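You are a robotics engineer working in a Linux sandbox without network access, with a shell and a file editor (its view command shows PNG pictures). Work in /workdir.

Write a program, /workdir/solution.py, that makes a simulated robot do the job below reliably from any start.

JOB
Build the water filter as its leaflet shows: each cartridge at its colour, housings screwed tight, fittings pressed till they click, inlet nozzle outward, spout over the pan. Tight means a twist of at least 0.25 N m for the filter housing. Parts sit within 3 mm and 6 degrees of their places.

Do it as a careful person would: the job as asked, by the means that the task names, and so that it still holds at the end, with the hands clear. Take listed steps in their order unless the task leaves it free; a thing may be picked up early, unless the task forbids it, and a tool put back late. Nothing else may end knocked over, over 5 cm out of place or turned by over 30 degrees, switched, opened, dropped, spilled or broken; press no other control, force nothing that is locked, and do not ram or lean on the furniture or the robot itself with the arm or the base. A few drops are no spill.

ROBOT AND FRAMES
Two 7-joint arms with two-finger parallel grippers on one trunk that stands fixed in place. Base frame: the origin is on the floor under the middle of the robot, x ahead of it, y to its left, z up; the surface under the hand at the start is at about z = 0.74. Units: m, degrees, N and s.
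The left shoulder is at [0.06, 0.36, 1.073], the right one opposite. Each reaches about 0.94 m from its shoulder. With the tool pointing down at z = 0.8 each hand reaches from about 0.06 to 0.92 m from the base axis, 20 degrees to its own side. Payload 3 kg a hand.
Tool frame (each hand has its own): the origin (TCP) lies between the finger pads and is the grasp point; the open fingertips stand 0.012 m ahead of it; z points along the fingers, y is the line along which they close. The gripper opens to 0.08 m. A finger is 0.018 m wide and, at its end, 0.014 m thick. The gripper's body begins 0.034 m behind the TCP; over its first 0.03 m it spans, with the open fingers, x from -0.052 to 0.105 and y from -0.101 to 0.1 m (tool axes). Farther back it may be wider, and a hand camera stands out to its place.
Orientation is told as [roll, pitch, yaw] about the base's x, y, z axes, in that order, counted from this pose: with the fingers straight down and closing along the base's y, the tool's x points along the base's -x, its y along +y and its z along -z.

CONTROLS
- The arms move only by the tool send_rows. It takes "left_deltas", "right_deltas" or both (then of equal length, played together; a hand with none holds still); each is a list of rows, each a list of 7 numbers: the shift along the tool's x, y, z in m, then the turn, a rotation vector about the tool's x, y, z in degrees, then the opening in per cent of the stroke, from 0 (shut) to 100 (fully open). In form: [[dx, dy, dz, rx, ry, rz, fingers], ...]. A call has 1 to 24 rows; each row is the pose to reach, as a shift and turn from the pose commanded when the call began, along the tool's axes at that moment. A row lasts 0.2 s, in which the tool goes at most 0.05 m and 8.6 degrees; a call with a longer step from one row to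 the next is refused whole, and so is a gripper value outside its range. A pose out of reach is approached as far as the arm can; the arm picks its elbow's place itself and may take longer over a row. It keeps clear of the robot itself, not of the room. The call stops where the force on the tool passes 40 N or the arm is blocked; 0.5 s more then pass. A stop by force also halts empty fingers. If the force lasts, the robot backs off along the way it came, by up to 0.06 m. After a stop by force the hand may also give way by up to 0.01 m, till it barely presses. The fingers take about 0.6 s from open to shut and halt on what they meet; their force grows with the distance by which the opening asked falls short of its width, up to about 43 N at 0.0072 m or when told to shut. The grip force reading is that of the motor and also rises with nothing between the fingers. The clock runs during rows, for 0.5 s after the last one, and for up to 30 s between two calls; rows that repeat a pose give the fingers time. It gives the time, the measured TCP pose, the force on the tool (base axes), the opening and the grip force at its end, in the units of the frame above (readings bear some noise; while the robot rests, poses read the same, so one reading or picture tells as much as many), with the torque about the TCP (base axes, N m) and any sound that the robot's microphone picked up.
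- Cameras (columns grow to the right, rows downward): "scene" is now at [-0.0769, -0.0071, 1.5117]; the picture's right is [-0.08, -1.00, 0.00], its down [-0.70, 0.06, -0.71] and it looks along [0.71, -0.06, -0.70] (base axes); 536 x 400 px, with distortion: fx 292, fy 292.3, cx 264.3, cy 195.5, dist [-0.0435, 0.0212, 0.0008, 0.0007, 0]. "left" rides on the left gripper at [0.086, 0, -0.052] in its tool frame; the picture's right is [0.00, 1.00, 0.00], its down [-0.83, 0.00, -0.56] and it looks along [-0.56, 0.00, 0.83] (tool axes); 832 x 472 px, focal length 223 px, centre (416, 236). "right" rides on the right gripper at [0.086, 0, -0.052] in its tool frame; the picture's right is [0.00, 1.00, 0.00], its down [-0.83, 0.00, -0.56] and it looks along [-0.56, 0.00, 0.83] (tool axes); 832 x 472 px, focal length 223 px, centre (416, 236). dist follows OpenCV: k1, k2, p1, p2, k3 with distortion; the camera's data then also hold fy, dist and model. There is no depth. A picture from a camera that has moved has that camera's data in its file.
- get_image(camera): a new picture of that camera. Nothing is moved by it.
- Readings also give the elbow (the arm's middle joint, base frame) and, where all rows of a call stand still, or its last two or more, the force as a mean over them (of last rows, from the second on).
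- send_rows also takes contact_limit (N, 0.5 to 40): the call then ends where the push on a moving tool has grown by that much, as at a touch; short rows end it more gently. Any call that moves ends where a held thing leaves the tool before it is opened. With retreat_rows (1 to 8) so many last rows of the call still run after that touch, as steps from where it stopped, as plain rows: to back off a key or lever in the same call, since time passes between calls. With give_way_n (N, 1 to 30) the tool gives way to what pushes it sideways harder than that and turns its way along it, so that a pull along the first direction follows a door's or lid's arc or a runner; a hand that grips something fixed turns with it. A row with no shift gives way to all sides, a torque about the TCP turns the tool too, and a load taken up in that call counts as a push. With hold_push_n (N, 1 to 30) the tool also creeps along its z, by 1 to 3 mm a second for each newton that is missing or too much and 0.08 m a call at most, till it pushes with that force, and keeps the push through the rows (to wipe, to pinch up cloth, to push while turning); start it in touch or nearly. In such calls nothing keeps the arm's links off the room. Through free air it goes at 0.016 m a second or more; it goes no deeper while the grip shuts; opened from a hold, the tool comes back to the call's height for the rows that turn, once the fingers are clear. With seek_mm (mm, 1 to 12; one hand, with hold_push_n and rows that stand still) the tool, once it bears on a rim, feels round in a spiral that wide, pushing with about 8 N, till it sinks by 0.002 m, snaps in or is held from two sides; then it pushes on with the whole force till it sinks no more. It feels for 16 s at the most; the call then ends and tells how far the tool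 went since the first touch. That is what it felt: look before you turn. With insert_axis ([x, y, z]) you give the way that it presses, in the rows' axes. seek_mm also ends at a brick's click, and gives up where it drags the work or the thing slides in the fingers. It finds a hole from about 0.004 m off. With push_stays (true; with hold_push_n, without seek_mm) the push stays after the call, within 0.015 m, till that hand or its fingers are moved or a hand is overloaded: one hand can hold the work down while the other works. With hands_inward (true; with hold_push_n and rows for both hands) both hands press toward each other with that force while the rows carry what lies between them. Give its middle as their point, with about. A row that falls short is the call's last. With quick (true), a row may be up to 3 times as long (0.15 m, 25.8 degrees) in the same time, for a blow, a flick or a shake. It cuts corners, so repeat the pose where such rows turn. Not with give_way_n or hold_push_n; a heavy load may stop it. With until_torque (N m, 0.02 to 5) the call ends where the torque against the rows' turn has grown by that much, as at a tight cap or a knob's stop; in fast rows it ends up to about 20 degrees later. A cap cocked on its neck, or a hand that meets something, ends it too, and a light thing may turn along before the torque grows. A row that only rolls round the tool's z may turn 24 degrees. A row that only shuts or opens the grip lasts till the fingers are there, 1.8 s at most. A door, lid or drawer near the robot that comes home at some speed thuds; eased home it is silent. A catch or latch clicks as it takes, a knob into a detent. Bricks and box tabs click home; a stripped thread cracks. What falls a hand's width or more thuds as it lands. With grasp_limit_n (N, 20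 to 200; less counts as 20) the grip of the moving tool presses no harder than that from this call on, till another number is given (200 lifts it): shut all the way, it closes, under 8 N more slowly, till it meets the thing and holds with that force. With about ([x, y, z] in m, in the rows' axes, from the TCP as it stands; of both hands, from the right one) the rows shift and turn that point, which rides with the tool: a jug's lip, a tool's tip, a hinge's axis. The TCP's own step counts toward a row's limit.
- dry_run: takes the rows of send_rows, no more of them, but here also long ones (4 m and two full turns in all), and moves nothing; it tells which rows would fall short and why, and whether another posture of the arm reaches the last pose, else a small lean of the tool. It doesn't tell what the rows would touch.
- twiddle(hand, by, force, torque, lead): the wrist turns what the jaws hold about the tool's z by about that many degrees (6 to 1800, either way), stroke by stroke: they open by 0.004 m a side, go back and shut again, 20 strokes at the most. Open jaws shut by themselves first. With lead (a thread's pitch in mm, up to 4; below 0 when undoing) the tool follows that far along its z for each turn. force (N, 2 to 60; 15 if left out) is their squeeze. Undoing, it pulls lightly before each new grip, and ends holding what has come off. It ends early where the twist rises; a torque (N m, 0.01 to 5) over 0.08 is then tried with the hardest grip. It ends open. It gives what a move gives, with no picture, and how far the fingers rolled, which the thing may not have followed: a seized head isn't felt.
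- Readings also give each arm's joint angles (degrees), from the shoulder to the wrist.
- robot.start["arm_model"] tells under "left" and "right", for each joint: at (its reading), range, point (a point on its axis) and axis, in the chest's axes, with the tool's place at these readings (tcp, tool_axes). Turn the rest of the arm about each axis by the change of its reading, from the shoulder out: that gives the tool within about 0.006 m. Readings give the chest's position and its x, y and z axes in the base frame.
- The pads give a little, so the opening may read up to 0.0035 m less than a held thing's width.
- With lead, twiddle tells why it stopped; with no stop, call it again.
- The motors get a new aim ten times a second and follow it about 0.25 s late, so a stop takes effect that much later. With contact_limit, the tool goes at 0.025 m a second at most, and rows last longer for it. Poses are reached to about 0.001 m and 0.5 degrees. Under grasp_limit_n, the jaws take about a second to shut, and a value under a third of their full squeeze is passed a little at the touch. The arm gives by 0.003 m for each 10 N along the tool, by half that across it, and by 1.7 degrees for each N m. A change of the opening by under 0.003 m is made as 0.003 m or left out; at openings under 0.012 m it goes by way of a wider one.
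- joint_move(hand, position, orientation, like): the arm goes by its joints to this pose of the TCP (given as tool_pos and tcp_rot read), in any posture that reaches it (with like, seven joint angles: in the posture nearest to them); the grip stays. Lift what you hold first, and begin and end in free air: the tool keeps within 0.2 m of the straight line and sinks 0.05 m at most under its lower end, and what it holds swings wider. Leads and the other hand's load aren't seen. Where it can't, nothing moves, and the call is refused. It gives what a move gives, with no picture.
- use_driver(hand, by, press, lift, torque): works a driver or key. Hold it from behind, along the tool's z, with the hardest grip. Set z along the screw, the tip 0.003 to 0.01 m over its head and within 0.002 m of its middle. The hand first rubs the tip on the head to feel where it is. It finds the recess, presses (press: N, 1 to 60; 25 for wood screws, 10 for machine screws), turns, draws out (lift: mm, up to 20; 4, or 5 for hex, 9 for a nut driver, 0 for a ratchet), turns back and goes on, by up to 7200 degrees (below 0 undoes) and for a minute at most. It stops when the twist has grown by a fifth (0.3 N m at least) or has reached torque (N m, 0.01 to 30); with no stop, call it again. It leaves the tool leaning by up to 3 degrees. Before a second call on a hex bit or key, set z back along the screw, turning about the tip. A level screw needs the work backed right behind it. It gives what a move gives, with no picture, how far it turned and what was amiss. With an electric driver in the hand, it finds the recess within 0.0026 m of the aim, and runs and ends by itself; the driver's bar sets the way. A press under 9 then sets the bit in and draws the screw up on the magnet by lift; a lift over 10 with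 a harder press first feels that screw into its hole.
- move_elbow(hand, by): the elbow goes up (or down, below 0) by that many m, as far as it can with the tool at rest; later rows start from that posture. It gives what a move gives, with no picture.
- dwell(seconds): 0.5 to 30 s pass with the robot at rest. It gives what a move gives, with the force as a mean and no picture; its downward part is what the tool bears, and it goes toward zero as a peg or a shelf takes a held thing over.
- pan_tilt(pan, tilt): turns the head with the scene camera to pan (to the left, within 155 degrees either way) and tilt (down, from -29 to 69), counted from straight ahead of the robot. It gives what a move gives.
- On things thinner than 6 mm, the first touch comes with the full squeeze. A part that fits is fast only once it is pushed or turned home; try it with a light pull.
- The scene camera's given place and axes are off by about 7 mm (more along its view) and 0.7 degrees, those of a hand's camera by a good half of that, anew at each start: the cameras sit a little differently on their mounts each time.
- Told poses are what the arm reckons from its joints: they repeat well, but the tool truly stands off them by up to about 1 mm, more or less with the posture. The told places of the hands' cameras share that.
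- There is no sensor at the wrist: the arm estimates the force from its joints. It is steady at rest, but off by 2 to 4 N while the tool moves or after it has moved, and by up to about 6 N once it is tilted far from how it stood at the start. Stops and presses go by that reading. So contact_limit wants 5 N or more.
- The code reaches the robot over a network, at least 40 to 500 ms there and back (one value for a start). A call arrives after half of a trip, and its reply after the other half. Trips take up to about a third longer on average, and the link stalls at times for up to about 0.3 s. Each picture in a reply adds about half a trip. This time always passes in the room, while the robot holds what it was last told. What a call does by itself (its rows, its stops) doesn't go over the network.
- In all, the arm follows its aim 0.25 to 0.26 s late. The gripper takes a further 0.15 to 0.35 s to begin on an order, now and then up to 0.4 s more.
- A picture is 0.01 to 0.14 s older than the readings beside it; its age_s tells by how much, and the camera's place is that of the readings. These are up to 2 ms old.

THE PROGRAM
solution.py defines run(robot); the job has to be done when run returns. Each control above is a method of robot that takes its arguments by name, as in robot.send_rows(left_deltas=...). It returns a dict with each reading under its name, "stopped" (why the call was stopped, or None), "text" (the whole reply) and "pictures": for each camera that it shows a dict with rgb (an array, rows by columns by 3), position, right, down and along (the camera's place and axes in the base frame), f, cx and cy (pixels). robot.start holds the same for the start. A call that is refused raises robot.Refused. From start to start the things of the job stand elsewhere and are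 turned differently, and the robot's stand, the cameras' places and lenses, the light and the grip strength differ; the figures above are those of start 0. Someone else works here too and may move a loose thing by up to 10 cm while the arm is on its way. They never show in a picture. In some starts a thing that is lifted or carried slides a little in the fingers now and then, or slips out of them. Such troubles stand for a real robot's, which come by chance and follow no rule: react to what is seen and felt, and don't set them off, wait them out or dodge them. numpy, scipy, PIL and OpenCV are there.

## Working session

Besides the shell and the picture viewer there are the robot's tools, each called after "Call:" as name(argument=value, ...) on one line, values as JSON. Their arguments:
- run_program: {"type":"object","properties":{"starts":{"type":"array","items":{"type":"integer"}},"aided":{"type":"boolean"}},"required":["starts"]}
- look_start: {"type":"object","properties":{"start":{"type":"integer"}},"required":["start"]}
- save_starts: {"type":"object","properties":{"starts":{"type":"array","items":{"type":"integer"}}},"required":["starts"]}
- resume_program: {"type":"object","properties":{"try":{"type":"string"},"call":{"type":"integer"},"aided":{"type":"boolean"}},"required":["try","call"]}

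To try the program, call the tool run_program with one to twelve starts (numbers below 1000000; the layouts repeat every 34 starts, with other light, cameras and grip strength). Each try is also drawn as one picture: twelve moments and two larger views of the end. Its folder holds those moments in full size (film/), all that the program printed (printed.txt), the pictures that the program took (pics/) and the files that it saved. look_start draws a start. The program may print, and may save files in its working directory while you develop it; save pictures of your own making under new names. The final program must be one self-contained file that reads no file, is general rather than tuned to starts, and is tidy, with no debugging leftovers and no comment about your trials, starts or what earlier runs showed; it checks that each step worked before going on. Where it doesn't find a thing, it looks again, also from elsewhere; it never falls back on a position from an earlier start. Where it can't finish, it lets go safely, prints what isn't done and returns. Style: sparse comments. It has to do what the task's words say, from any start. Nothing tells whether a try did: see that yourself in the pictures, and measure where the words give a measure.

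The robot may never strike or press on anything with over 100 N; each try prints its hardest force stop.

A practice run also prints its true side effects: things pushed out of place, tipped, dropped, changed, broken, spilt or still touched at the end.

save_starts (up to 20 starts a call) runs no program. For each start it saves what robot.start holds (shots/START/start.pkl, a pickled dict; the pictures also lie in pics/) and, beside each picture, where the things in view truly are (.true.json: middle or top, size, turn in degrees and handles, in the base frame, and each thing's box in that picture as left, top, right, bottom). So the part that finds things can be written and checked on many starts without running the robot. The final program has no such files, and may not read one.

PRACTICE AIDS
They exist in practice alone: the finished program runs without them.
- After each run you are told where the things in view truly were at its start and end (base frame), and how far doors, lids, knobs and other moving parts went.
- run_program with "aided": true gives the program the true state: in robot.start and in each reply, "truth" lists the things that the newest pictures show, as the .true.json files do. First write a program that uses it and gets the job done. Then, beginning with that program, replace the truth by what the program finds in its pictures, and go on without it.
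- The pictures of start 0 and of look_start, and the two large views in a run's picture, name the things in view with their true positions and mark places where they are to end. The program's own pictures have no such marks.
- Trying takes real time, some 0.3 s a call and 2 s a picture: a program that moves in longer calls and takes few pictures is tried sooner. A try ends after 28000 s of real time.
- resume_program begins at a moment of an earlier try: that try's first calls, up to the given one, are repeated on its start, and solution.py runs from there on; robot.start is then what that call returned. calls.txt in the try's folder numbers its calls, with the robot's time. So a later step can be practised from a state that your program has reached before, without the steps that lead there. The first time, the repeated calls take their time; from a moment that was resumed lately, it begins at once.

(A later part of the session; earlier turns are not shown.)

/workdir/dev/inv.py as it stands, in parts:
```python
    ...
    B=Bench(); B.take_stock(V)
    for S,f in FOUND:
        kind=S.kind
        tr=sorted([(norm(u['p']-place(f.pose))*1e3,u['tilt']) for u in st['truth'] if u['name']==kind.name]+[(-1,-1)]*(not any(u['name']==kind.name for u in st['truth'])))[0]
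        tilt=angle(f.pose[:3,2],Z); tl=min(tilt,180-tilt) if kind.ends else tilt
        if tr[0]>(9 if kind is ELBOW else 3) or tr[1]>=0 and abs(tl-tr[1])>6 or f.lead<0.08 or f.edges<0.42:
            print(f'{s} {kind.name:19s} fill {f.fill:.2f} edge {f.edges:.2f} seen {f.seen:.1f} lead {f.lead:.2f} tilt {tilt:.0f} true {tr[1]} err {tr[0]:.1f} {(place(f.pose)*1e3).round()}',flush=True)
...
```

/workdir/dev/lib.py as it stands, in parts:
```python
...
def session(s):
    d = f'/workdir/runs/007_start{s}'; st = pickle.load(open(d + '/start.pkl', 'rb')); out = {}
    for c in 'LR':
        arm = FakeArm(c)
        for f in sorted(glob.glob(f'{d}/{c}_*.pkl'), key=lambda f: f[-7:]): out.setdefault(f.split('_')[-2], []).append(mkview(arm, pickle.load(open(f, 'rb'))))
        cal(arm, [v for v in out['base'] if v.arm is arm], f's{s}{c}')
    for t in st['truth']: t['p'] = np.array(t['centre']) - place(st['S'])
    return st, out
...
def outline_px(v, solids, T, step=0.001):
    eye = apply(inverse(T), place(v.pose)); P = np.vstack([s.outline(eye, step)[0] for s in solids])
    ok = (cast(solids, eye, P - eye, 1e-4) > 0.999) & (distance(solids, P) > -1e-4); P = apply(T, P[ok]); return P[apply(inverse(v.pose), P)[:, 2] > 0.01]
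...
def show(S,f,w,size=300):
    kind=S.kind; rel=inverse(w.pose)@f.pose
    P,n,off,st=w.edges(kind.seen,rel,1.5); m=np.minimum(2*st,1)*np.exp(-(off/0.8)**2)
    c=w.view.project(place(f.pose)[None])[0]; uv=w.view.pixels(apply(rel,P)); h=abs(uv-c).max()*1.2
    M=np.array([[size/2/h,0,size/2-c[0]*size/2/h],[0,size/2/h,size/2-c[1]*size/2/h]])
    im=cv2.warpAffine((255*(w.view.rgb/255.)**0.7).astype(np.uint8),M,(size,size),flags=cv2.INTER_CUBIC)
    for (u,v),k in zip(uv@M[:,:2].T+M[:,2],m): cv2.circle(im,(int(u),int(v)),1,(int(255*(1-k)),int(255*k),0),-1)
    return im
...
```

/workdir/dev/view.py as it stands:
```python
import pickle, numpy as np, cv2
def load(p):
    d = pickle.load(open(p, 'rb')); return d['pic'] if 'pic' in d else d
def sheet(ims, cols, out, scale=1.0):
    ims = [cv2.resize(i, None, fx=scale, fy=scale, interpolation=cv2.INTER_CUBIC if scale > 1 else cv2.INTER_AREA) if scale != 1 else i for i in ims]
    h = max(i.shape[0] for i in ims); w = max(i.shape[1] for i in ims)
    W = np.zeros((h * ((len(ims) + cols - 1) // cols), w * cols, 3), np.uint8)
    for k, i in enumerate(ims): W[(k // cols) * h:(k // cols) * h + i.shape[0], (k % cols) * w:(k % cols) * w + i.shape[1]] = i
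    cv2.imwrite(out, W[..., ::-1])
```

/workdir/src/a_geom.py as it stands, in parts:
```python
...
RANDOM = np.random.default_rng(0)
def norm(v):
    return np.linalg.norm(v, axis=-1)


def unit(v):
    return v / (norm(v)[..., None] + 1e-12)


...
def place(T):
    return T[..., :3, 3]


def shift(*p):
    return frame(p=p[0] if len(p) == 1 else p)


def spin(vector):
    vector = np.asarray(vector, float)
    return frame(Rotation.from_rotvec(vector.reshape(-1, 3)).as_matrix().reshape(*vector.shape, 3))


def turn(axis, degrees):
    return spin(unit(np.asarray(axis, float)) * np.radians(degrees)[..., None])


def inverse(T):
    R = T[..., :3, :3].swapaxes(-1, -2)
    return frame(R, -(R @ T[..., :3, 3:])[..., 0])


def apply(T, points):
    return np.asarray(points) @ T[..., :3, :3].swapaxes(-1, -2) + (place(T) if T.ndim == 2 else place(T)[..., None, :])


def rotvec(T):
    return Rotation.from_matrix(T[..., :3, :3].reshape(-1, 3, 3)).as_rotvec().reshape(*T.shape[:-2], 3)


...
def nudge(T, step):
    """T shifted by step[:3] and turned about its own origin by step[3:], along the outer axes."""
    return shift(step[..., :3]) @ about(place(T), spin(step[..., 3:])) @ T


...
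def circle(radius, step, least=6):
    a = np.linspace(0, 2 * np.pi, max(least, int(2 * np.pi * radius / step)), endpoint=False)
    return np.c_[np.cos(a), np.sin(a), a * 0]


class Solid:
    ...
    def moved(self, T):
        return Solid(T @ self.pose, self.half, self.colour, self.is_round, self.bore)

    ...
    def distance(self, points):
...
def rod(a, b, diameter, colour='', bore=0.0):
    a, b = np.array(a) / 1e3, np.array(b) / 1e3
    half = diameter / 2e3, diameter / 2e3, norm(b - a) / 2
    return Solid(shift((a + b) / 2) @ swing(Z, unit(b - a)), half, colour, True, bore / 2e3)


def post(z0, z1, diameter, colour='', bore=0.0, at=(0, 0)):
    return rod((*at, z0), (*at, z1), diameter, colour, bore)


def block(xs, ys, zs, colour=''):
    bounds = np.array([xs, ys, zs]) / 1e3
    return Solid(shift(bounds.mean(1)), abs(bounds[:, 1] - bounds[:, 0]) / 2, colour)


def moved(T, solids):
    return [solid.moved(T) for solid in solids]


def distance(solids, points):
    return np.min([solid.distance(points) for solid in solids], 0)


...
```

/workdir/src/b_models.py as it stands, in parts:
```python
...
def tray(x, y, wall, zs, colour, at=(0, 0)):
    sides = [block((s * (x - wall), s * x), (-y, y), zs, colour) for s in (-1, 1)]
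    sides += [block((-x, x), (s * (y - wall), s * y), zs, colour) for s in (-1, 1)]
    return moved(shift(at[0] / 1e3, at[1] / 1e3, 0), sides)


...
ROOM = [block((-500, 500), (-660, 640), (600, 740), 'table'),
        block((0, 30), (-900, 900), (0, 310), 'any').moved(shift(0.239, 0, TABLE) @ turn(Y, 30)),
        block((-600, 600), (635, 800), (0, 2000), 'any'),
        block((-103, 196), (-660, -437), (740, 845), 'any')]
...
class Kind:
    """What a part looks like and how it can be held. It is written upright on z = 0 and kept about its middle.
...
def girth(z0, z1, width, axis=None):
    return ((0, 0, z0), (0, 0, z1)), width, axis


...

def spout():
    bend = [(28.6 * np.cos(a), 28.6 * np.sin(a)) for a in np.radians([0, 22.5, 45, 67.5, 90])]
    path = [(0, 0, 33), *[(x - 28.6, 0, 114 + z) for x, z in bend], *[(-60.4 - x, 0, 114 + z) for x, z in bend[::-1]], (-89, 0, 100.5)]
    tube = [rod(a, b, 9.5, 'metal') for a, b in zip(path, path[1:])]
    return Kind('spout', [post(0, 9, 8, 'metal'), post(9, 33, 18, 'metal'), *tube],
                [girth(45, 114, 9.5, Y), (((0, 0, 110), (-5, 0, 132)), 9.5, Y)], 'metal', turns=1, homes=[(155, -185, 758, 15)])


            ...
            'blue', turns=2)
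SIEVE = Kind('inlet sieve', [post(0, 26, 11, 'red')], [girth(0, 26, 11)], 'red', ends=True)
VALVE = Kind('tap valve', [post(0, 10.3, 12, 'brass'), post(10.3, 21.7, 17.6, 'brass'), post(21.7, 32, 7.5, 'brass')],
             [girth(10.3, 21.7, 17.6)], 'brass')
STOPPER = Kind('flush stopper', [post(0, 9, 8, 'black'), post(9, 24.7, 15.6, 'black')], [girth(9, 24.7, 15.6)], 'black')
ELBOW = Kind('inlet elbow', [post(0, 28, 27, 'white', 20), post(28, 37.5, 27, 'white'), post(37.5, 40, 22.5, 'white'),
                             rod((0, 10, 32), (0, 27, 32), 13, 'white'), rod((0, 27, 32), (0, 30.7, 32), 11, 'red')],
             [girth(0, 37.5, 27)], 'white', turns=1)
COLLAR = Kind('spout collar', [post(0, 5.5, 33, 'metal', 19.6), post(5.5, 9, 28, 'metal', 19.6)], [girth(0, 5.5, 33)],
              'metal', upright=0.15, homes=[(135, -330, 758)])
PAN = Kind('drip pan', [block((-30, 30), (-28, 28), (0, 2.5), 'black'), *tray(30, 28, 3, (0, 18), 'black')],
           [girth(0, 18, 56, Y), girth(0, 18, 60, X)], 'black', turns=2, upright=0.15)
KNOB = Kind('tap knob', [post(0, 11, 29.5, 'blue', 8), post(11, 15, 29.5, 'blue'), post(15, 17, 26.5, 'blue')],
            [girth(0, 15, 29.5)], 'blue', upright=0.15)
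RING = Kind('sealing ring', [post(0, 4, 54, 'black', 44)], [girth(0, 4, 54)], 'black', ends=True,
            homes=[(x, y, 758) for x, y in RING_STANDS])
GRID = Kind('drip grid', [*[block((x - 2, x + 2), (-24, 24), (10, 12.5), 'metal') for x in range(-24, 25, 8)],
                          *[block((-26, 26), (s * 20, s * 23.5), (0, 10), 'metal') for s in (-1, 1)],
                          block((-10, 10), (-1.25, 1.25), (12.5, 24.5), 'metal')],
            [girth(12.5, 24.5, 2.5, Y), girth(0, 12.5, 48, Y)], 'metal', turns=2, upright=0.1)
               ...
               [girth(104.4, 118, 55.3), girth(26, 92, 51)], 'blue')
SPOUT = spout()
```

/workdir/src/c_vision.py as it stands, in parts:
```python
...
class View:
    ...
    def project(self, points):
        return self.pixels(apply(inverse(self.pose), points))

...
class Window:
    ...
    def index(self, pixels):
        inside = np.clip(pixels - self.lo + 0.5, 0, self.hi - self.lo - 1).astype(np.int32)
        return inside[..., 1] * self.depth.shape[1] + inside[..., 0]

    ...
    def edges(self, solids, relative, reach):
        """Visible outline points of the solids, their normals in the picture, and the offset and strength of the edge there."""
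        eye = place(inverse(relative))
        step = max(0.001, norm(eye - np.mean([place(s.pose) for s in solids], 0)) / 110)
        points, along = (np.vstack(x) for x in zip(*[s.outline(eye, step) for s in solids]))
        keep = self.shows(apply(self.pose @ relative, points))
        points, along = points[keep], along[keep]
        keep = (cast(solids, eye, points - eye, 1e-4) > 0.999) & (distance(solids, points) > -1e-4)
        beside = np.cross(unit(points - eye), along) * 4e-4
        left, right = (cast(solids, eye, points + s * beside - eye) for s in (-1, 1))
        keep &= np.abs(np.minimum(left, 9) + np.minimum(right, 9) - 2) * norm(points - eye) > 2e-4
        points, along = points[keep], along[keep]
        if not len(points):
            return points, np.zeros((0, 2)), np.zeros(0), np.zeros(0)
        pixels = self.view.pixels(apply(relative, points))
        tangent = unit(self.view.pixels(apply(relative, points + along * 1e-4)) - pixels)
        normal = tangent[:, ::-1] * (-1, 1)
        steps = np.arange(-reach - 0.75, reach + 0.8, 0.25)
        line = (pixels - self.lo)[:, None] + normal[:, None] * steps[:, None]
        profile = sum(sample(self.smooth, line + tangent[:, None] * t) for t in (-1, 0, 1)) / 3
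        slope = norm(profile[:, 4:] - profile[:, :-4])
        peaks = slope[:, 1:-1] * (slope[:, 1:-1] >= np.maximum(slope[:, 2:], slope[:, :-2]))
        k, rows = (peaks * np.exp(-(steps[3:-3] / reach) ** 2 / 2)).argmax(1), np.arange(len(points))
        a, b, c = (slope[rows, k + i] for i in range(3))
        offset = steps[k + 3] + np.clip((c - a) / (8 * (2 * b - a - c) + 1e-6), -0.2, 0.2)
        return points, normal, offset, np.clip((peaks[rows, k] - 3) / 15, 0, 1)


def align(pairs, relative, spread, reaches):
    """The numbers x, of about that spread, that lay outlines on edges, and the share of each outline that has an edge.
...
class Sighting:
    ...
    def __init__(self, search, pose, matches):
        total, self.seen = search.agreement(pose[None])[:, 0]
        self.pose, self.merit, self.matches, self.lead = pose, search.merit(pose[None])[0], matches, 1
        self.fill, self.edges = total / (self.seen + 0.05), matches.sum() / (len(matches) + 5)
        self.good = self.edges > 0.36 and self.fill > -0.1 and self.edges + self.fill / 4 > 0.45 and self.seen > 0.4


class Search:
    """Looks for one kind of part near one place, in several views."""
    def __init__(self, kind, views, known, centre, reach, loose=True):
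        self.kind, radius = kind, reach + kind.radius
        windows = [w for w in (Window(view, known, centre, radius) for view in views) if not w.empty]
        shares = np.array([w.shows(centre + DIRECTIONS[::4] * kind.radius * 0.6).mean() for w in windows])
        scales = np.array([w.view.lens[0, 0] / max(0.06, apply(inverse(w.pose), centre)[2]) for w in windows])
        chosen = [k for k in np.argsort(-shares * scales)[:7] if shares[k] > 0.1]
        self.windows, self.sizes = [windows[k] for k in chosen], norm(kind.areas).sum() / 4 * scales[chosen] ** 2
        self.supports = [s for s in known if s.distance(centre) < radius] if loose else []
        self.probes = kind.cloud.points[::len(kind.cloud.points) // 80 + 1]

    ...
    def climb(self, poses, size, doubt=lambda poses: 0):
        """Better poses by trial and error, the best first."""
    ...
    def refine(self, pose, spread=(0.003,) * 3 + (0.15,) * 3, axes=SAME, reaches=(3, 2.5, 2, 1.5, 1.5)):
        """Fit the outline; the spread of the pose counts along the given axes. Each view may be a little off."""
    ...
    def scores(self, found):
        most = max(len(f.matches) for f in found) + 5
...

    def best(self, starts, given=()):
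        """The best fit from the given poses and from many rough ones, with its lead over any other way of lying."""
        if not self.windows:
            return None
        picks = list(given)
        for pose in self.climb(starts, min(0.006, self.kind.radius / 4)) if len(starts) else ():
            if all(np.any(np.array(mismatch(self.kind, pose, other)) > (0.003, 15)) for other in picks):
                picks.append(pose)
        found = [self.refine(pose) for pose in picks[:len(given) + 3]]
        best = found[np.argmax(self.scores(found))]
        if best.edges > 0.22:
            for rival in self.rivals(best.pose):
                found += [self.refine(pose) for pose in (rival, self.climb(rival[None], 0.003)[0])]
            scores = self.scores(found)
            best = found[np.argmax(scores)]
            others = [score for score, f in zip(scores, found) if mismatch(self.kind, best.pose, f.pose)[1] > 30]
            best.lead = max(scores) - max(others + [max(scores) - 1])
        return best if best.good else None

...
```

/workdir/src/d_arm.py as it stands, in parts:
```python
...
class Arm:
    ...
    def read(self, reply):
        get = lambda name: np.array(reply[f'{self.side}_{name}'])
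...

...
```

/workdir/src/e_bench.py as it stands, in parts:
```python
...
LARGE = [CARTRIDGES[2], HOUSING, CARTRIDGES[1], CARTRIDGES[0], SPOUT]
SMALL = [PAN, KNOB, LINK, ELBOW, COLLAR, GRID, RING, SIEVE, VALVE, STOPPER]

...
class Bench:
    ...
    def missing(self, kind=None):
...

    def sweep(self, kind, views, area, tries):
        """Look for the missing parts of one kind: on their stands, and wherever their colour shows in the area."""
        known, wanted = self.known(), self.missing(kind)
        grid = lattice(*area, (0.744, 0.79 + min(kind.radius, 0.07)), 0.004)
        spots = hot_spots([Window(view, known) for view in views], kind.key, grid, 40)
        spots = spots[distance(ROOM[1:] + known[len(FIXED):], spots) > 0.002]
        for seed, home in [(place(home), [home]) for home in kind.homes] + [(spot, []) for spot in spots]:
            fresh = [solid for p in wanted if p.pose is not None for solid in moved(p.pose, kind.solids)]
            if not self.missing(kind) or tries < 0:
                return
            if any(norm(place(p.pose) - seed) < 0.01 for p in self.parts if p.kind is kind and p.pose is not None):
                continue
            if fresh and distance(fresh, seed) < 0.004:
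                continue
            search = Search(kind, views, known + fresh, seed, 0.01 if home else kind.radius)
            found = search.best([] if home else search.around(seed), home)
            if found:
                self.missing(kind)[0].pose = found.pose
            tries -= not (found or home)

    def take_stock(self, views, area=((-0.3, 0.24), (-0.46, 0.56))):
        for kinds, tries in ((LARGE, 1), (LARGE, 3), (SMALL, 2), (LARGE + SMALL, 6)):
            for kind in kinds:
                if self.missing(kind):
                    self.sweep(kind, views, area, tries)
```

View /tmp/a.png

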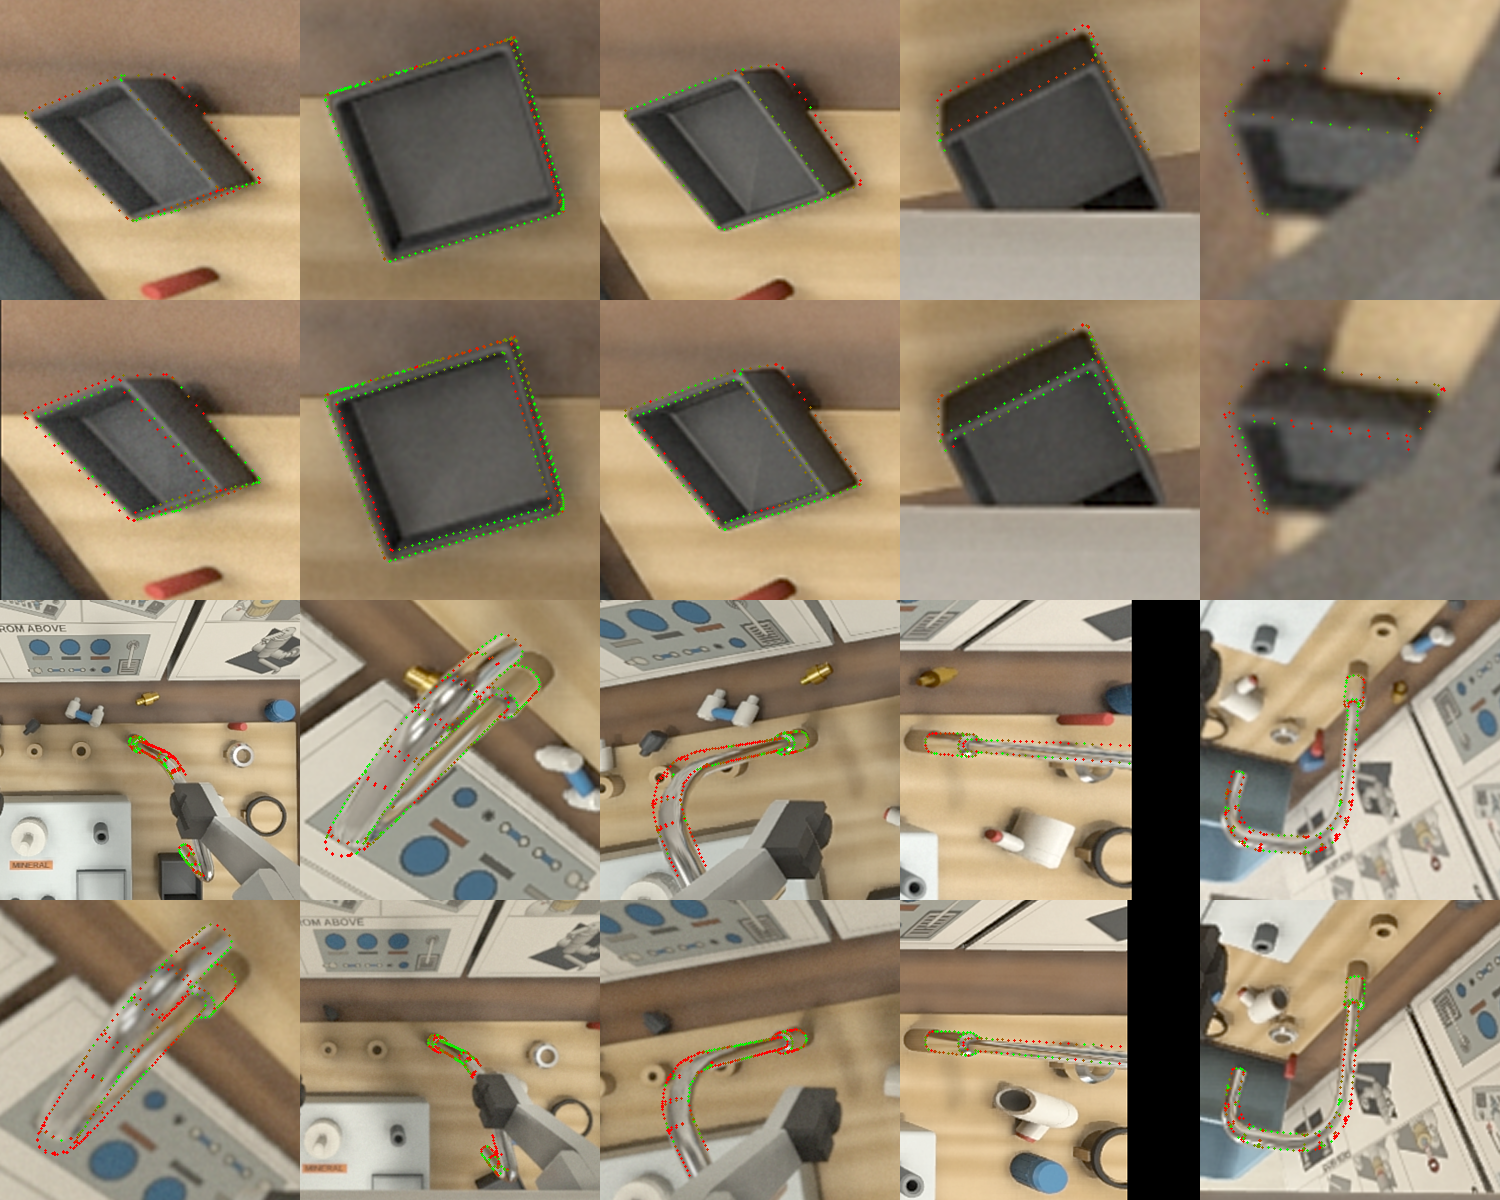

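```bash
cd /workdir && cat > dev/dims.py <<'E'
import sys; sys.path.insert(0,'/workdir/dev')
from lib import *
class K:
    def __init__(s,solids,mid): s.seen=[x for x in moved(shift(0,0,-mid),solids) if x.colour!='clear']
def fitdims(build,d,cases,kind,rounds=(1,0.5,0.25)):
    """cases: [(Search, pose)]"""
    d=dict(d); poses=[T for _,T in cases]
    def score(d,upd=False):
        tot=0; seen=K(build(**d),kind.middle).seen
        for i,(S,_) in enumerate(cases):
            cams=inverse(np.array([w.pose for w in S.windows])); P=poses[i]
            x,m=align([(w,seen) for w in S.windows],lambda x:cams@shift(x[6:].reshape(-1,3))@nudge(P,x[:6]),[0.003]*3+[0.1]*3+[0.0004]*3*len(cams),(2.5,2,1.5) if upd else (2,))
            if upd: poses[i]=nudge(P,x[:6])
            tot+=m.mean()
        return tot/len(cases)
    for st in rounds:
        score(d,True); cur=score(d)
        for k in d:
            for sg in (1,-1):
                while True:
                    e=dict(d); e[k]+=sg*st; s=score(e)
                    if s>cur+1e-4: d,cur=e,s
                    else: break
        print(round(cur,3),d,flush=True)
    return d,poses
def sp(d=9.5,h=114,r=28.6,reach=89,tip=100.5,f=33,fd=18):
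    bend = [(r * np.cos(a), r * np.sin(a)) for a in np.radians([0, 22.5, 45, 67.5, 90])]
    path = [(0, 0, f), *[(x - r, 0, h + z) for x, z in bend], *[(-(reach-r) - x, 0, h + z) for x, z in bend[::-1]], (-reach, 0, tip)]
    return [post(0, 9, 8, 'metal'), post(9, f, fd, 'metal'),*[rod(a, b, d, 'metal') for a, b in zip(path, path[1:])]]
def lk(s=9,top=30.6,d=15.2,sd=8,tz=24,td=9,y=18):
    return [*[post(*zs, dd, 'white', at=(0, yy)) for yy in (-y, y) for zs, dd in (((0, s), sd), ((s, top), d))], rod((0, -y, tz), (0, y, tz), td, 'blue')]
def pn(x=30,y=28,w=3,h=18):
    return [block((-x, x), (-y, y), (0, 2.5), 'black'), *tray(x, y, w, (0, h), 'black')]
if __name__=='__main__':
  what=sys.argv[1]; cases=[]
  for s in (3,4,8):
    st,D=session(s); allv=[v for l in D.values() for v in l]
    if what=='spout': S=Search(SPOUT,D['spout']+D['row'],FIXED,place(SPOUT.homes[0]),0.01); cases.append((S,SPOUT.homes[0]))
    else:
        kind={'link':LINK,'pan':PAN}[what]
        for name,T in pickle.load(open(f'/workdir/dev/cache/inv{s}.pkl','rb')):
            if name==kind.name:
                if kind is PAN and T[2,2]<0: T=T@turn(X,180)
                S=Search(kind,allv,FIXED,place(T),0.01); S.windows=S.windows[:4]; S.sizes=S.sizes[:4]; cases.append((S,S.refine(T).pose))
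  b,kind={'spout':(sp,SPOUT),'link':(lk,LINK),'pan':(pn,PAN)}[what]
  import inspect; d={k:v.default for k,v in inspect.signature(b).parameters.items()}
  d,poses=fitdims(b,d,cases,kind)
  ims=[]
  for (S,_),T in list(zip(cases,poses))[:3]:
    print(place(T)*1e3,np.degrees(rotvec(T)))
    S.kind=K(b(**d),kind.middle); f=type('F',(),{'pose':T}); ims+=[show(S,f,w) for w in S.windows[:4]]
  sheet(ims,6,f'/tmp/{what}.png')
E
export OMP_NUM_THREADS=1 OPENBLAS_NUM_THREADS=1; (python dev/dims.py spout > /tmp/A.txt 2>&1 & (python dev/dims.py link; python dev/dims.py pan) > /tmp/B.txt 2>&1; wait); cat /tmp/A.txt /tmp/B.txt; python -c "
import cv2,numpy as np
cv2.imwrite('/tmp/a.png',np.vstack([cv2.imread(f'/tmp/{w}.png') for w in ('spout','link','pan')]))"
```

```text
0.386 {'d': 9.5, 'h': 114, 'r': 28.6, 'reach': 89, 'tip': 100.5, 'f': 32, 'fd': 19}
0.403 {'d': 9.5, 'h': 114, 'r': 28.6, 'reach': 89, 'tip': 100.5, 'f': 32.5, 'fd': 19}
0.41 {'d': 9.5, 'h': 114, 'r': 28.6, 'reach': 89, 'tip': 100.5, 'f': 32.25, 'fd': 18.75}
[ 154.044 -185.893  832.26 ] [-0.203  0.413 15.424]
[ 154.408 -185.357  831.957] [ 0.443  0.524 14.271]
[ 154.306 -185.457  831.915] [ 0.183  0.636 14.692]
0.588 {'s': 9, 'top': 29.6, 'd': 15.2, 'sd': 8, 'tz': 24, 'td': 8, 'y': 18}
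0.639 {'s': 9, 'top': 29.1, 'd': 15.2, 'sd': 8, 'tz': 24, 'td': 8, 'y': 18}
0.646 {'s': 9, 'top': 29.1, 'd': 15.2, 'sd': 8, 'tz': 24, 'td': 8, 'y': 18}
[205.41   39.277 748.033] [-118.281   12.799  121.759]
[118.848   7.99  757.21 ] [-119.22   -13.614 -121.183]
[122.336  16.891 756.761] [-111.1     26.711  113.203]
0.453 {'x': 30, 'y': 27, 'w': 2, 'h': 18}
0.482 {'x': 29.5, 'y': 27, 'w': 2, 'h': 18}
0.514 {'x': 29.5, 'y': 27.25, 'w': 2, 'h': 18}
[-190.342 -142.606  748.712] [-0.318 -0.57  15.073]
[ -13.594 -277.245  758.522] [  0.113  -0.844 -64.871]
[-109.313 -276.104  756.067] [-10.093  -3.734 141.797]
```

View /tmp/a.png

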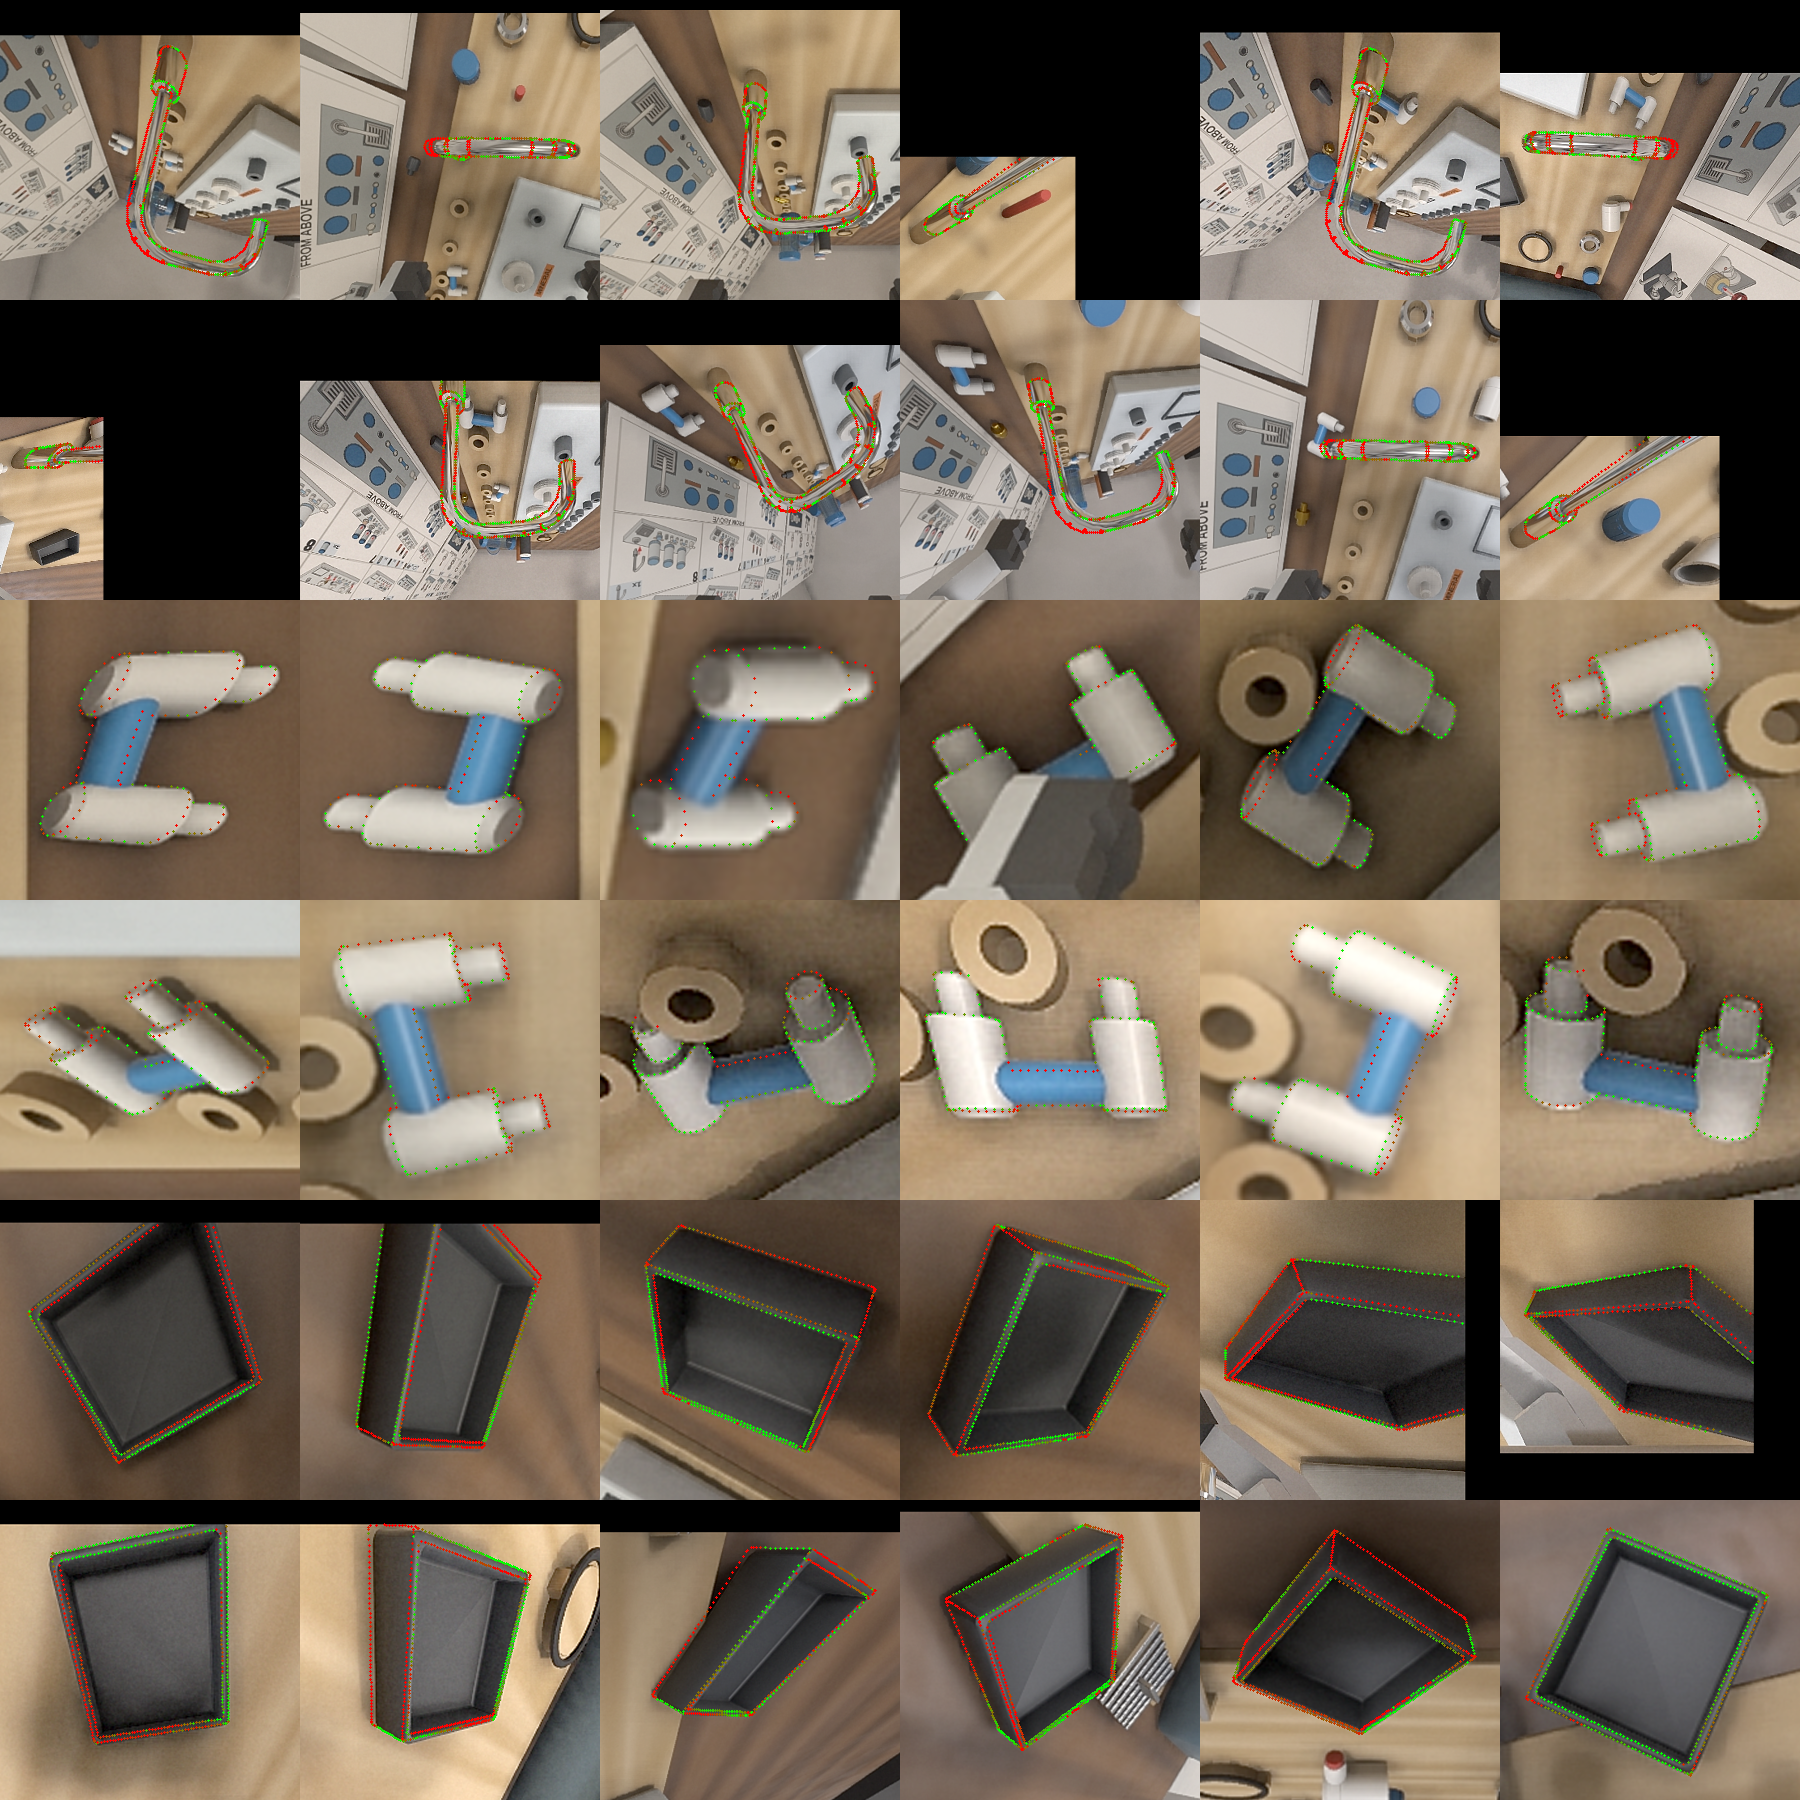

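```bash
cd /workdir && cat > /tmp/t.py <<'E'
import sys; sys.path.insert(0,'/workdir/dev')
from dims import *
ims=[]; F=shift(0.155,-0.185,0.758)@turn(Z,15)
for s in (3,4,8):
    st,D=session(s)
    vs=sorted(D['spout'],key=lambda v:-abs(unit(place(v.pose)-apply(F,[-0.045,0,0.08]))@F[:3,1]))[:1]
    for v in vs:
        xs=np.arange(-100,20,0.2)/1e3; zs=np.arange(160,-5,-0.2)/1e3
        P=apply(F,np.dstack(np.broadcast_arrays(xs[None],0,zs[:,None])))
        im=cv2.remap(v.rgb,v.project(P).astype(np.float32),None,cv2.INTER_CUBIC)
        uv=v.project(outline_px(v,SPOUT.solids,F@shift(0,0,SPOUT.middle),0.002))
        H=cv2.getPerspectiveTransform(v.project(P[[0,0,-1,-1],[0,-1,0,-1]]).astype(np.float32),np.float32([[0,0],[len(xs)-1,0],[0,len(zs)-1],[len(xs)-1,len(zs)-1]]))
        for u in cv2.perspectiveTransform(uv[None].astype(np.float32),H)[0]: cv2.circle(im,(int(u[0]),int(u[1])),1,(0,255,0),-1)
        for x in range(-100,20,10):
            for z in range(0,160,10): cv2.circle(im,((x+100)*5,(160-z)*5),1,(255,0,0),-1)
        ims.append(im)
sheet(ims,3,'/tmp/a.png')
def lk(s=9,top=29,d=15.2,sd=8,tz=23,td=10.5,y=18,cap=30.8,cd=12):
    return [*[post(*zs, dd, 'white', at=(0, yy)) for yy in (-y, y) for zs, dd in (((0, s), sd), ((s, top), d),((top,cap),cd))], rod((0, -y, tz), (0, y, tz), td, 'blue')]
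cases=[]
for s in (3,4,8):
    st,D=session(s); allv=[v for l in D.values() for v in l]
    for name,T in pickle.load(open(f'/workdir/dev/cache/inv{s}.pkl','rb')):
        if name==LINK.name:
            S=Search(LINK,allv,FIXED,place(T),0.01); S.windows=S.windows[:4]; S.sizes=S.sizes[:4]; cases.append((S,S.refine(T).pose))
import inspect; fitdims(lk,{k:v.default for k,v in inspect.signature(lk).parameters.items()},cases,LINK,(0.5,0.25))
E
python /tmp/t.py
```

```text
0.669 {'s': 9, 'top': 29, 'd': 15.2, 'sd': 8, 'tz': 23, 'td': 10.0, 'y': 18, 'cap': 30.8, 'cd': 11.0}
0.682 {'s': 9, 'top': 29, 'd': 15.2, 'sd': 8, 'tz': 22.75, 'td': 10.25, 'y': 18, 'cap': 30.8, 'cd': 10.75}
```

View /tmp/a.png

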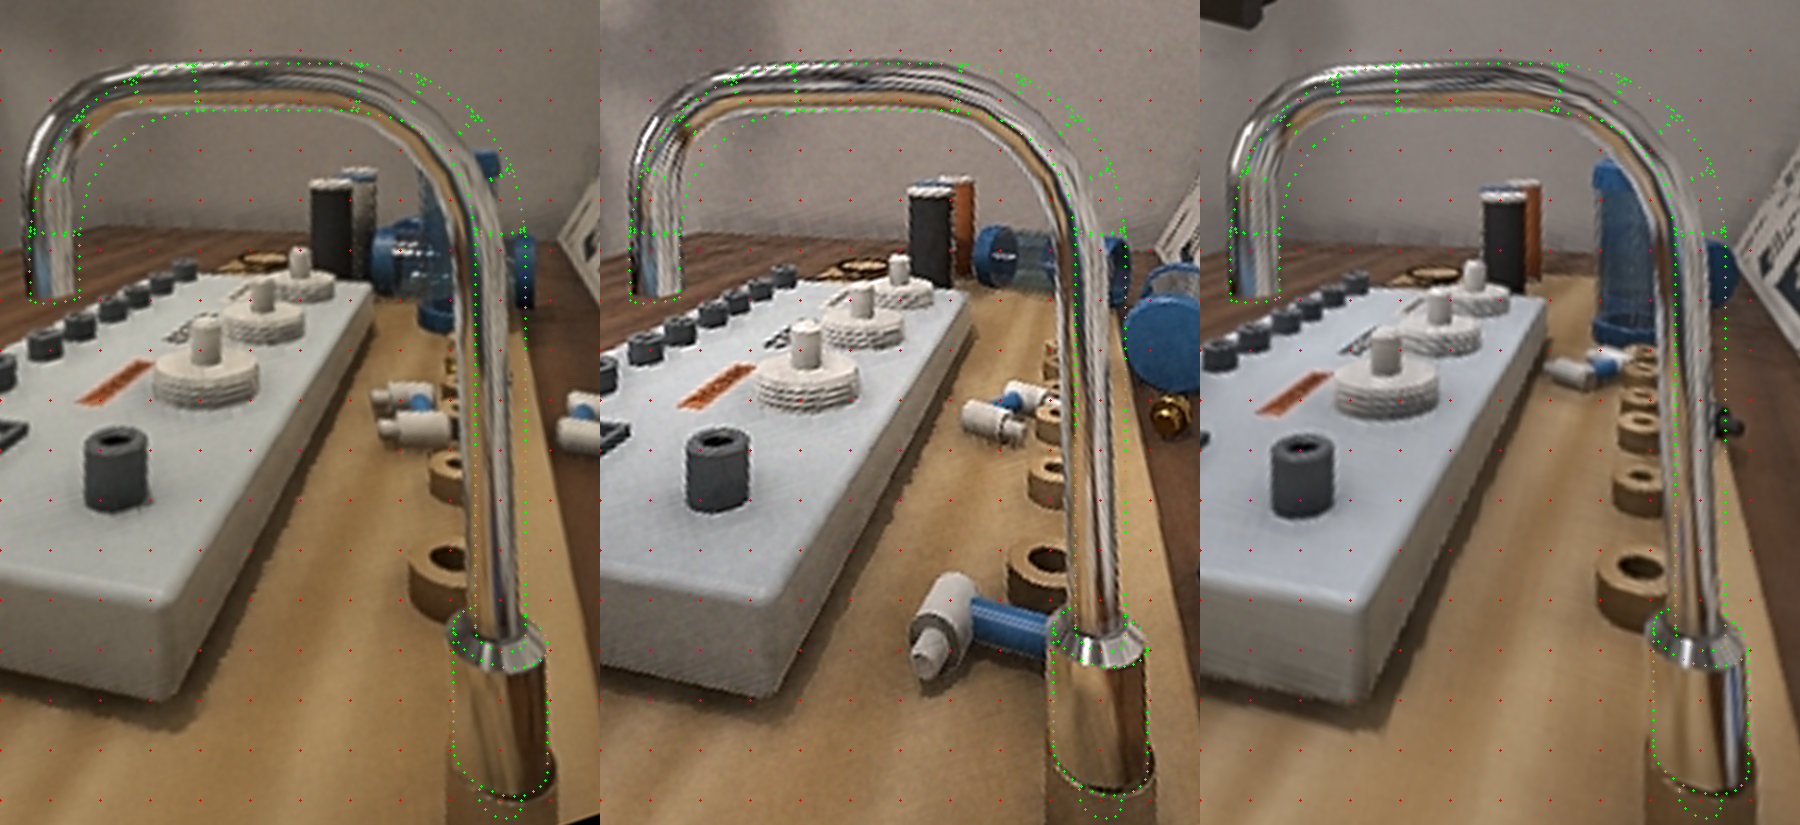

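```bash
cd /workdir && python - <<'E'
p='src/b_models.py'; s=open(p).read()
a=s.index("def spout():"); b=s.index("SIEVE = Kind")
s=s[:a]+'''ARCH = [(0, 0, 32), (0, 0, 115), (-3.5, 0, 128), (-13, 0, 139), (-26, 0, 143.7), (-62, 0, 145), (-74, 0, 142),
        (-83, 0, 132.5), (-85.8, 0, 121), (-85.9, 0, 104)]
SPOUT = Kind('spout', [post(0, 9, 8, 'metal'), post(9, 32, 19, 'metal'), *[rod(a, b, 9.5, 'metal') for a, b in zip(ARCH, ARCH[1:])]],
             [girth(45, 115, 9.5, Y), (((0, 0, 110), (-4, 0, 130)), 9.5, Y)], 'metal', turns=1, homes=[(155, -185, 758, 15)])
LINK = Kind('link tube', [*[post(*sizes, 'white', at=(0, y)) for y in (-18, 18) for sizes in ((0, 9, 8), (9, 29, 15.2), (29, 30.8, 11))],
                          rod((0, -18, 22.8), (0, 18, 22.8), 10.2, 'blue')],
            [girth(9, 29, 51.2, Y), (((0, -9, 22.8), (0, 9, 22.8)), 10.2, X), *[(((0, y, 9), (0, y, 29)), 15.2, X) for y in (-18, 18)]],
            'blue', turns=2)
'''+s[b:].replace("SPOUT = spout()\n","")
s=s.replace("[block((-30, 30), (-28, 28), (0, 2.5), 'black'), *tray(30, 28, 3, (0, 18), 'black')]","[block((-27.4, 27.4), (-25.3, 25.3), (0, 2.5), 'black'), *tray(29.7, 27.6, 2.3, (0, 18), 'black')]")
s=s.replace("sides += [block((-x, x), (s * (y - wall), s * y), zs, colour) for s in (-1, 1)]","sides += [block((wall - x, x - wall), (s * (y - wall), s * y), zs, colour) for s in (-1, 1)]")
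open(p,'w').write(s)
p='src/c_vision.py'; s=open(p).read()
s=s.replace("        return points, normal, offset, np.clip((peaks[rows, k] - 3) / 15, 0, 1)","        contrast = peaks[rows, k] / np.clip(profile.mean((1, 2)) / 110, 0.5, 1)\n        return points, normal, offset, np.clip((contrast - 3) / 15, 0, 1)")
s=s.replace("self.supports = [s for s in known if s.distance(centre) < radius] if loose else []","self.supports = [s for s in known if s.distance(centre) < radius] + ROOM[:1] if loose else []")
s=s.replace("self.good = self.edges > 0.36 and self.fill > -0.1 and self.edges + self.fill / 4 > 0.45 and self.seen > 0.4","self.quality = (self.edges + min(self.fill, 0.4) / 4) * (self.merit > -0.15) * (self.seen > 0.4)")
s=s.replace("        return best if best.good else None","        return best")
s=s.replace("""        best = found[np.argmax(self.scores(found))]
        if best.edges > 0.22:
""","""        best = found[np.argmax(self.scores(found))]
        if 0.22 < best.edges < 0.55:
            turned = best.pose @ spin(RANDOM.normal(0, 0.3, (300, 3)))
            found += [self.refine(pose) for pose in self.climb(turned, 0.003)[:2]]
            best = found[np.argmax(self.scores(found))]
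        if best.edges > 0.25:
""")
open(p,'w').write(s)
p='src/e_bench.py'; s=open(p).read()
s=s.replace("SMALL = [PAN, KNOB, LINK, ELBOW, COLLAR, GRID, RING, SIEVE, VALVE, STOPPER]","SMALL = [RING, COLLAR, PAN, KNOB, LINK, GRID, ELBOW, SIEVE, VALVE, STOPPER]")
s=s.replace("def sweep(self, kind, views, area, tries):","def sweep(self, kind, views, area, tries, least):")
s=s.replace("""            if found:
                self.missing(kind)[0].pose = found.pose
            tries -= not (found or home)
""","""            if found and found.quality > (0.42 if home else least):
                self.missing(kind)[0].pose = found.pose
            elif not home:
                tries -= 1
""")
s=s.replace("""        for kinds, tries in ((LARGE, 1), (LARGE, 3), (SMALL, 2), (LARGE + SMALL, 6)):""","""        for kinds, tries, least in ((LARGE, 1, 0.55), (LARGE, 2, 0.48), (SMALL, 2, 0.6), (SMALL, 3, 0.54), (LARGE + SMALL, 6, 0.46)):""")
s=s.replace("self.sweep(kind, views, area, tries)","self.sweep(kind, views, area, tries, least)")
open(p,'w').write(s)
p='dev/inv.py'; s=open(p).read()
s=s.replace("    for S,f in FOUND:\n","    rej=[(round(f.quality,2),S.kind.name,(place(f.pose)*1e3).round().tolist()) for S,f in FOUND if not any(p.pose is not None and p.kind is S.kind and norm(place(p.pose)-place(f.pose))<0.015 for p in B.parts)]\n    print(s,'best false',sorted(rej)[::-1][:2])\n    for S,f in FOUND:\n        if not any(p.pose is f.pose for p in B.parts): continue\n")
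s=s.replace("(9 if kind is ELBOW else 3)","(11 if kind is ELBOW else 3)").replace("f.edges<0.42","f.quality<0.55")
open(p,'w').write(s)
E
rm dev/cache/cal*
export OMP_NUM_THREADS=1 OPENBLAS_NUM_THREADS=1; (python dev/inv.py A 0 1 2 3 4 > /tmp/A.txt 2>&1 & python dev/inv.py B 5 8 10 14 15 > /tmp/B.txt 2>&1; wait); cat /tmp/A.txt /tmp/B.txt;  python -c "
import cv2,numpy as np
cv2.imwrite('/tmp/a.png',np.vstack([cv2.imread(f'/tmp/inv{w}.png') for w in 'AB']))"
```

```text
Traceback (most recent call last):
  File "/workdir/dev/inv.py", line 11, in <module>
    st,V=survey(s); T0=time.time(); FOUND=[]; N=[0]
         ~~~~~~^^^
  File "/workdir/dev/lib.py", line 32, in survey
    vs = [mkview(arm, pickle.load(open(f'{d}/{c}{k}.pkl', 'rb')), fix) for k in range(5)]; cal(arm, vs, f'{s}{c}'); out += vs
                                                                                           ~~~^^^^^^^^^^^^^^^^^^^^
  File "/workdir/dev/lib.py", line 17, in cal
    e = calibrate(arm, views); pickle.dump((arm.mount, arm.anchor, arm.balance, e), open(f, 'wb'))
  File "/workdir/src/c_vision.py", line 353, in calibrate
    base = find_base(views)[0]
           ~~~~~~~~~^^^^^^^
  File "/workdir/src/c_vision.py", line 330, in find_base
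    plan = np.array([TINTS[s.colour][:3] for s in solids])[top] * (1, 1, 0.4)
                     ~~~~~^^^^^^^^^^
KeyError: 'any'
Traceback (most recent call last):
  File "/workdir/dev/inv.py", line 11, in <module>
    st,V=survey(s); T0=time.time(); FOUND=[]; N=[0]
         ~~~~~~^^^
  File "/workdir/dev/lib.py", line 32, in survey
    vs = [mkview(arm, pickle.load(open(f'{d}/{c}{k}.pkl', 'rb')), fix) for k in range(5)]; cal(arm, vs, f'{s}{c}'); out += vs
                                                                                           ~~~^^^^^^^^^^^^^^^^^^^^
  File "/workdir/dev/lib.py", line 17, in cal
    e = calibrate(arm, views); pickle.dump((arm.mount, arm.anchor, arm.balance, e), open(f, 'wb'))
  File "/workdir/src/c_vision.py", line 353, in calibrate
    base = find_base(views)[0]
           ~~~~~~~~~^^^^^^^
  File "/workdir/src/c_vision.py", line 330, in find_base
    plan = np.array([TINTS[s.colour][:3] for s in solids])[top] * (1, 1, 0.4)
                     ~~~~~^^^^^^^^^^
KeyError: 'any'
```

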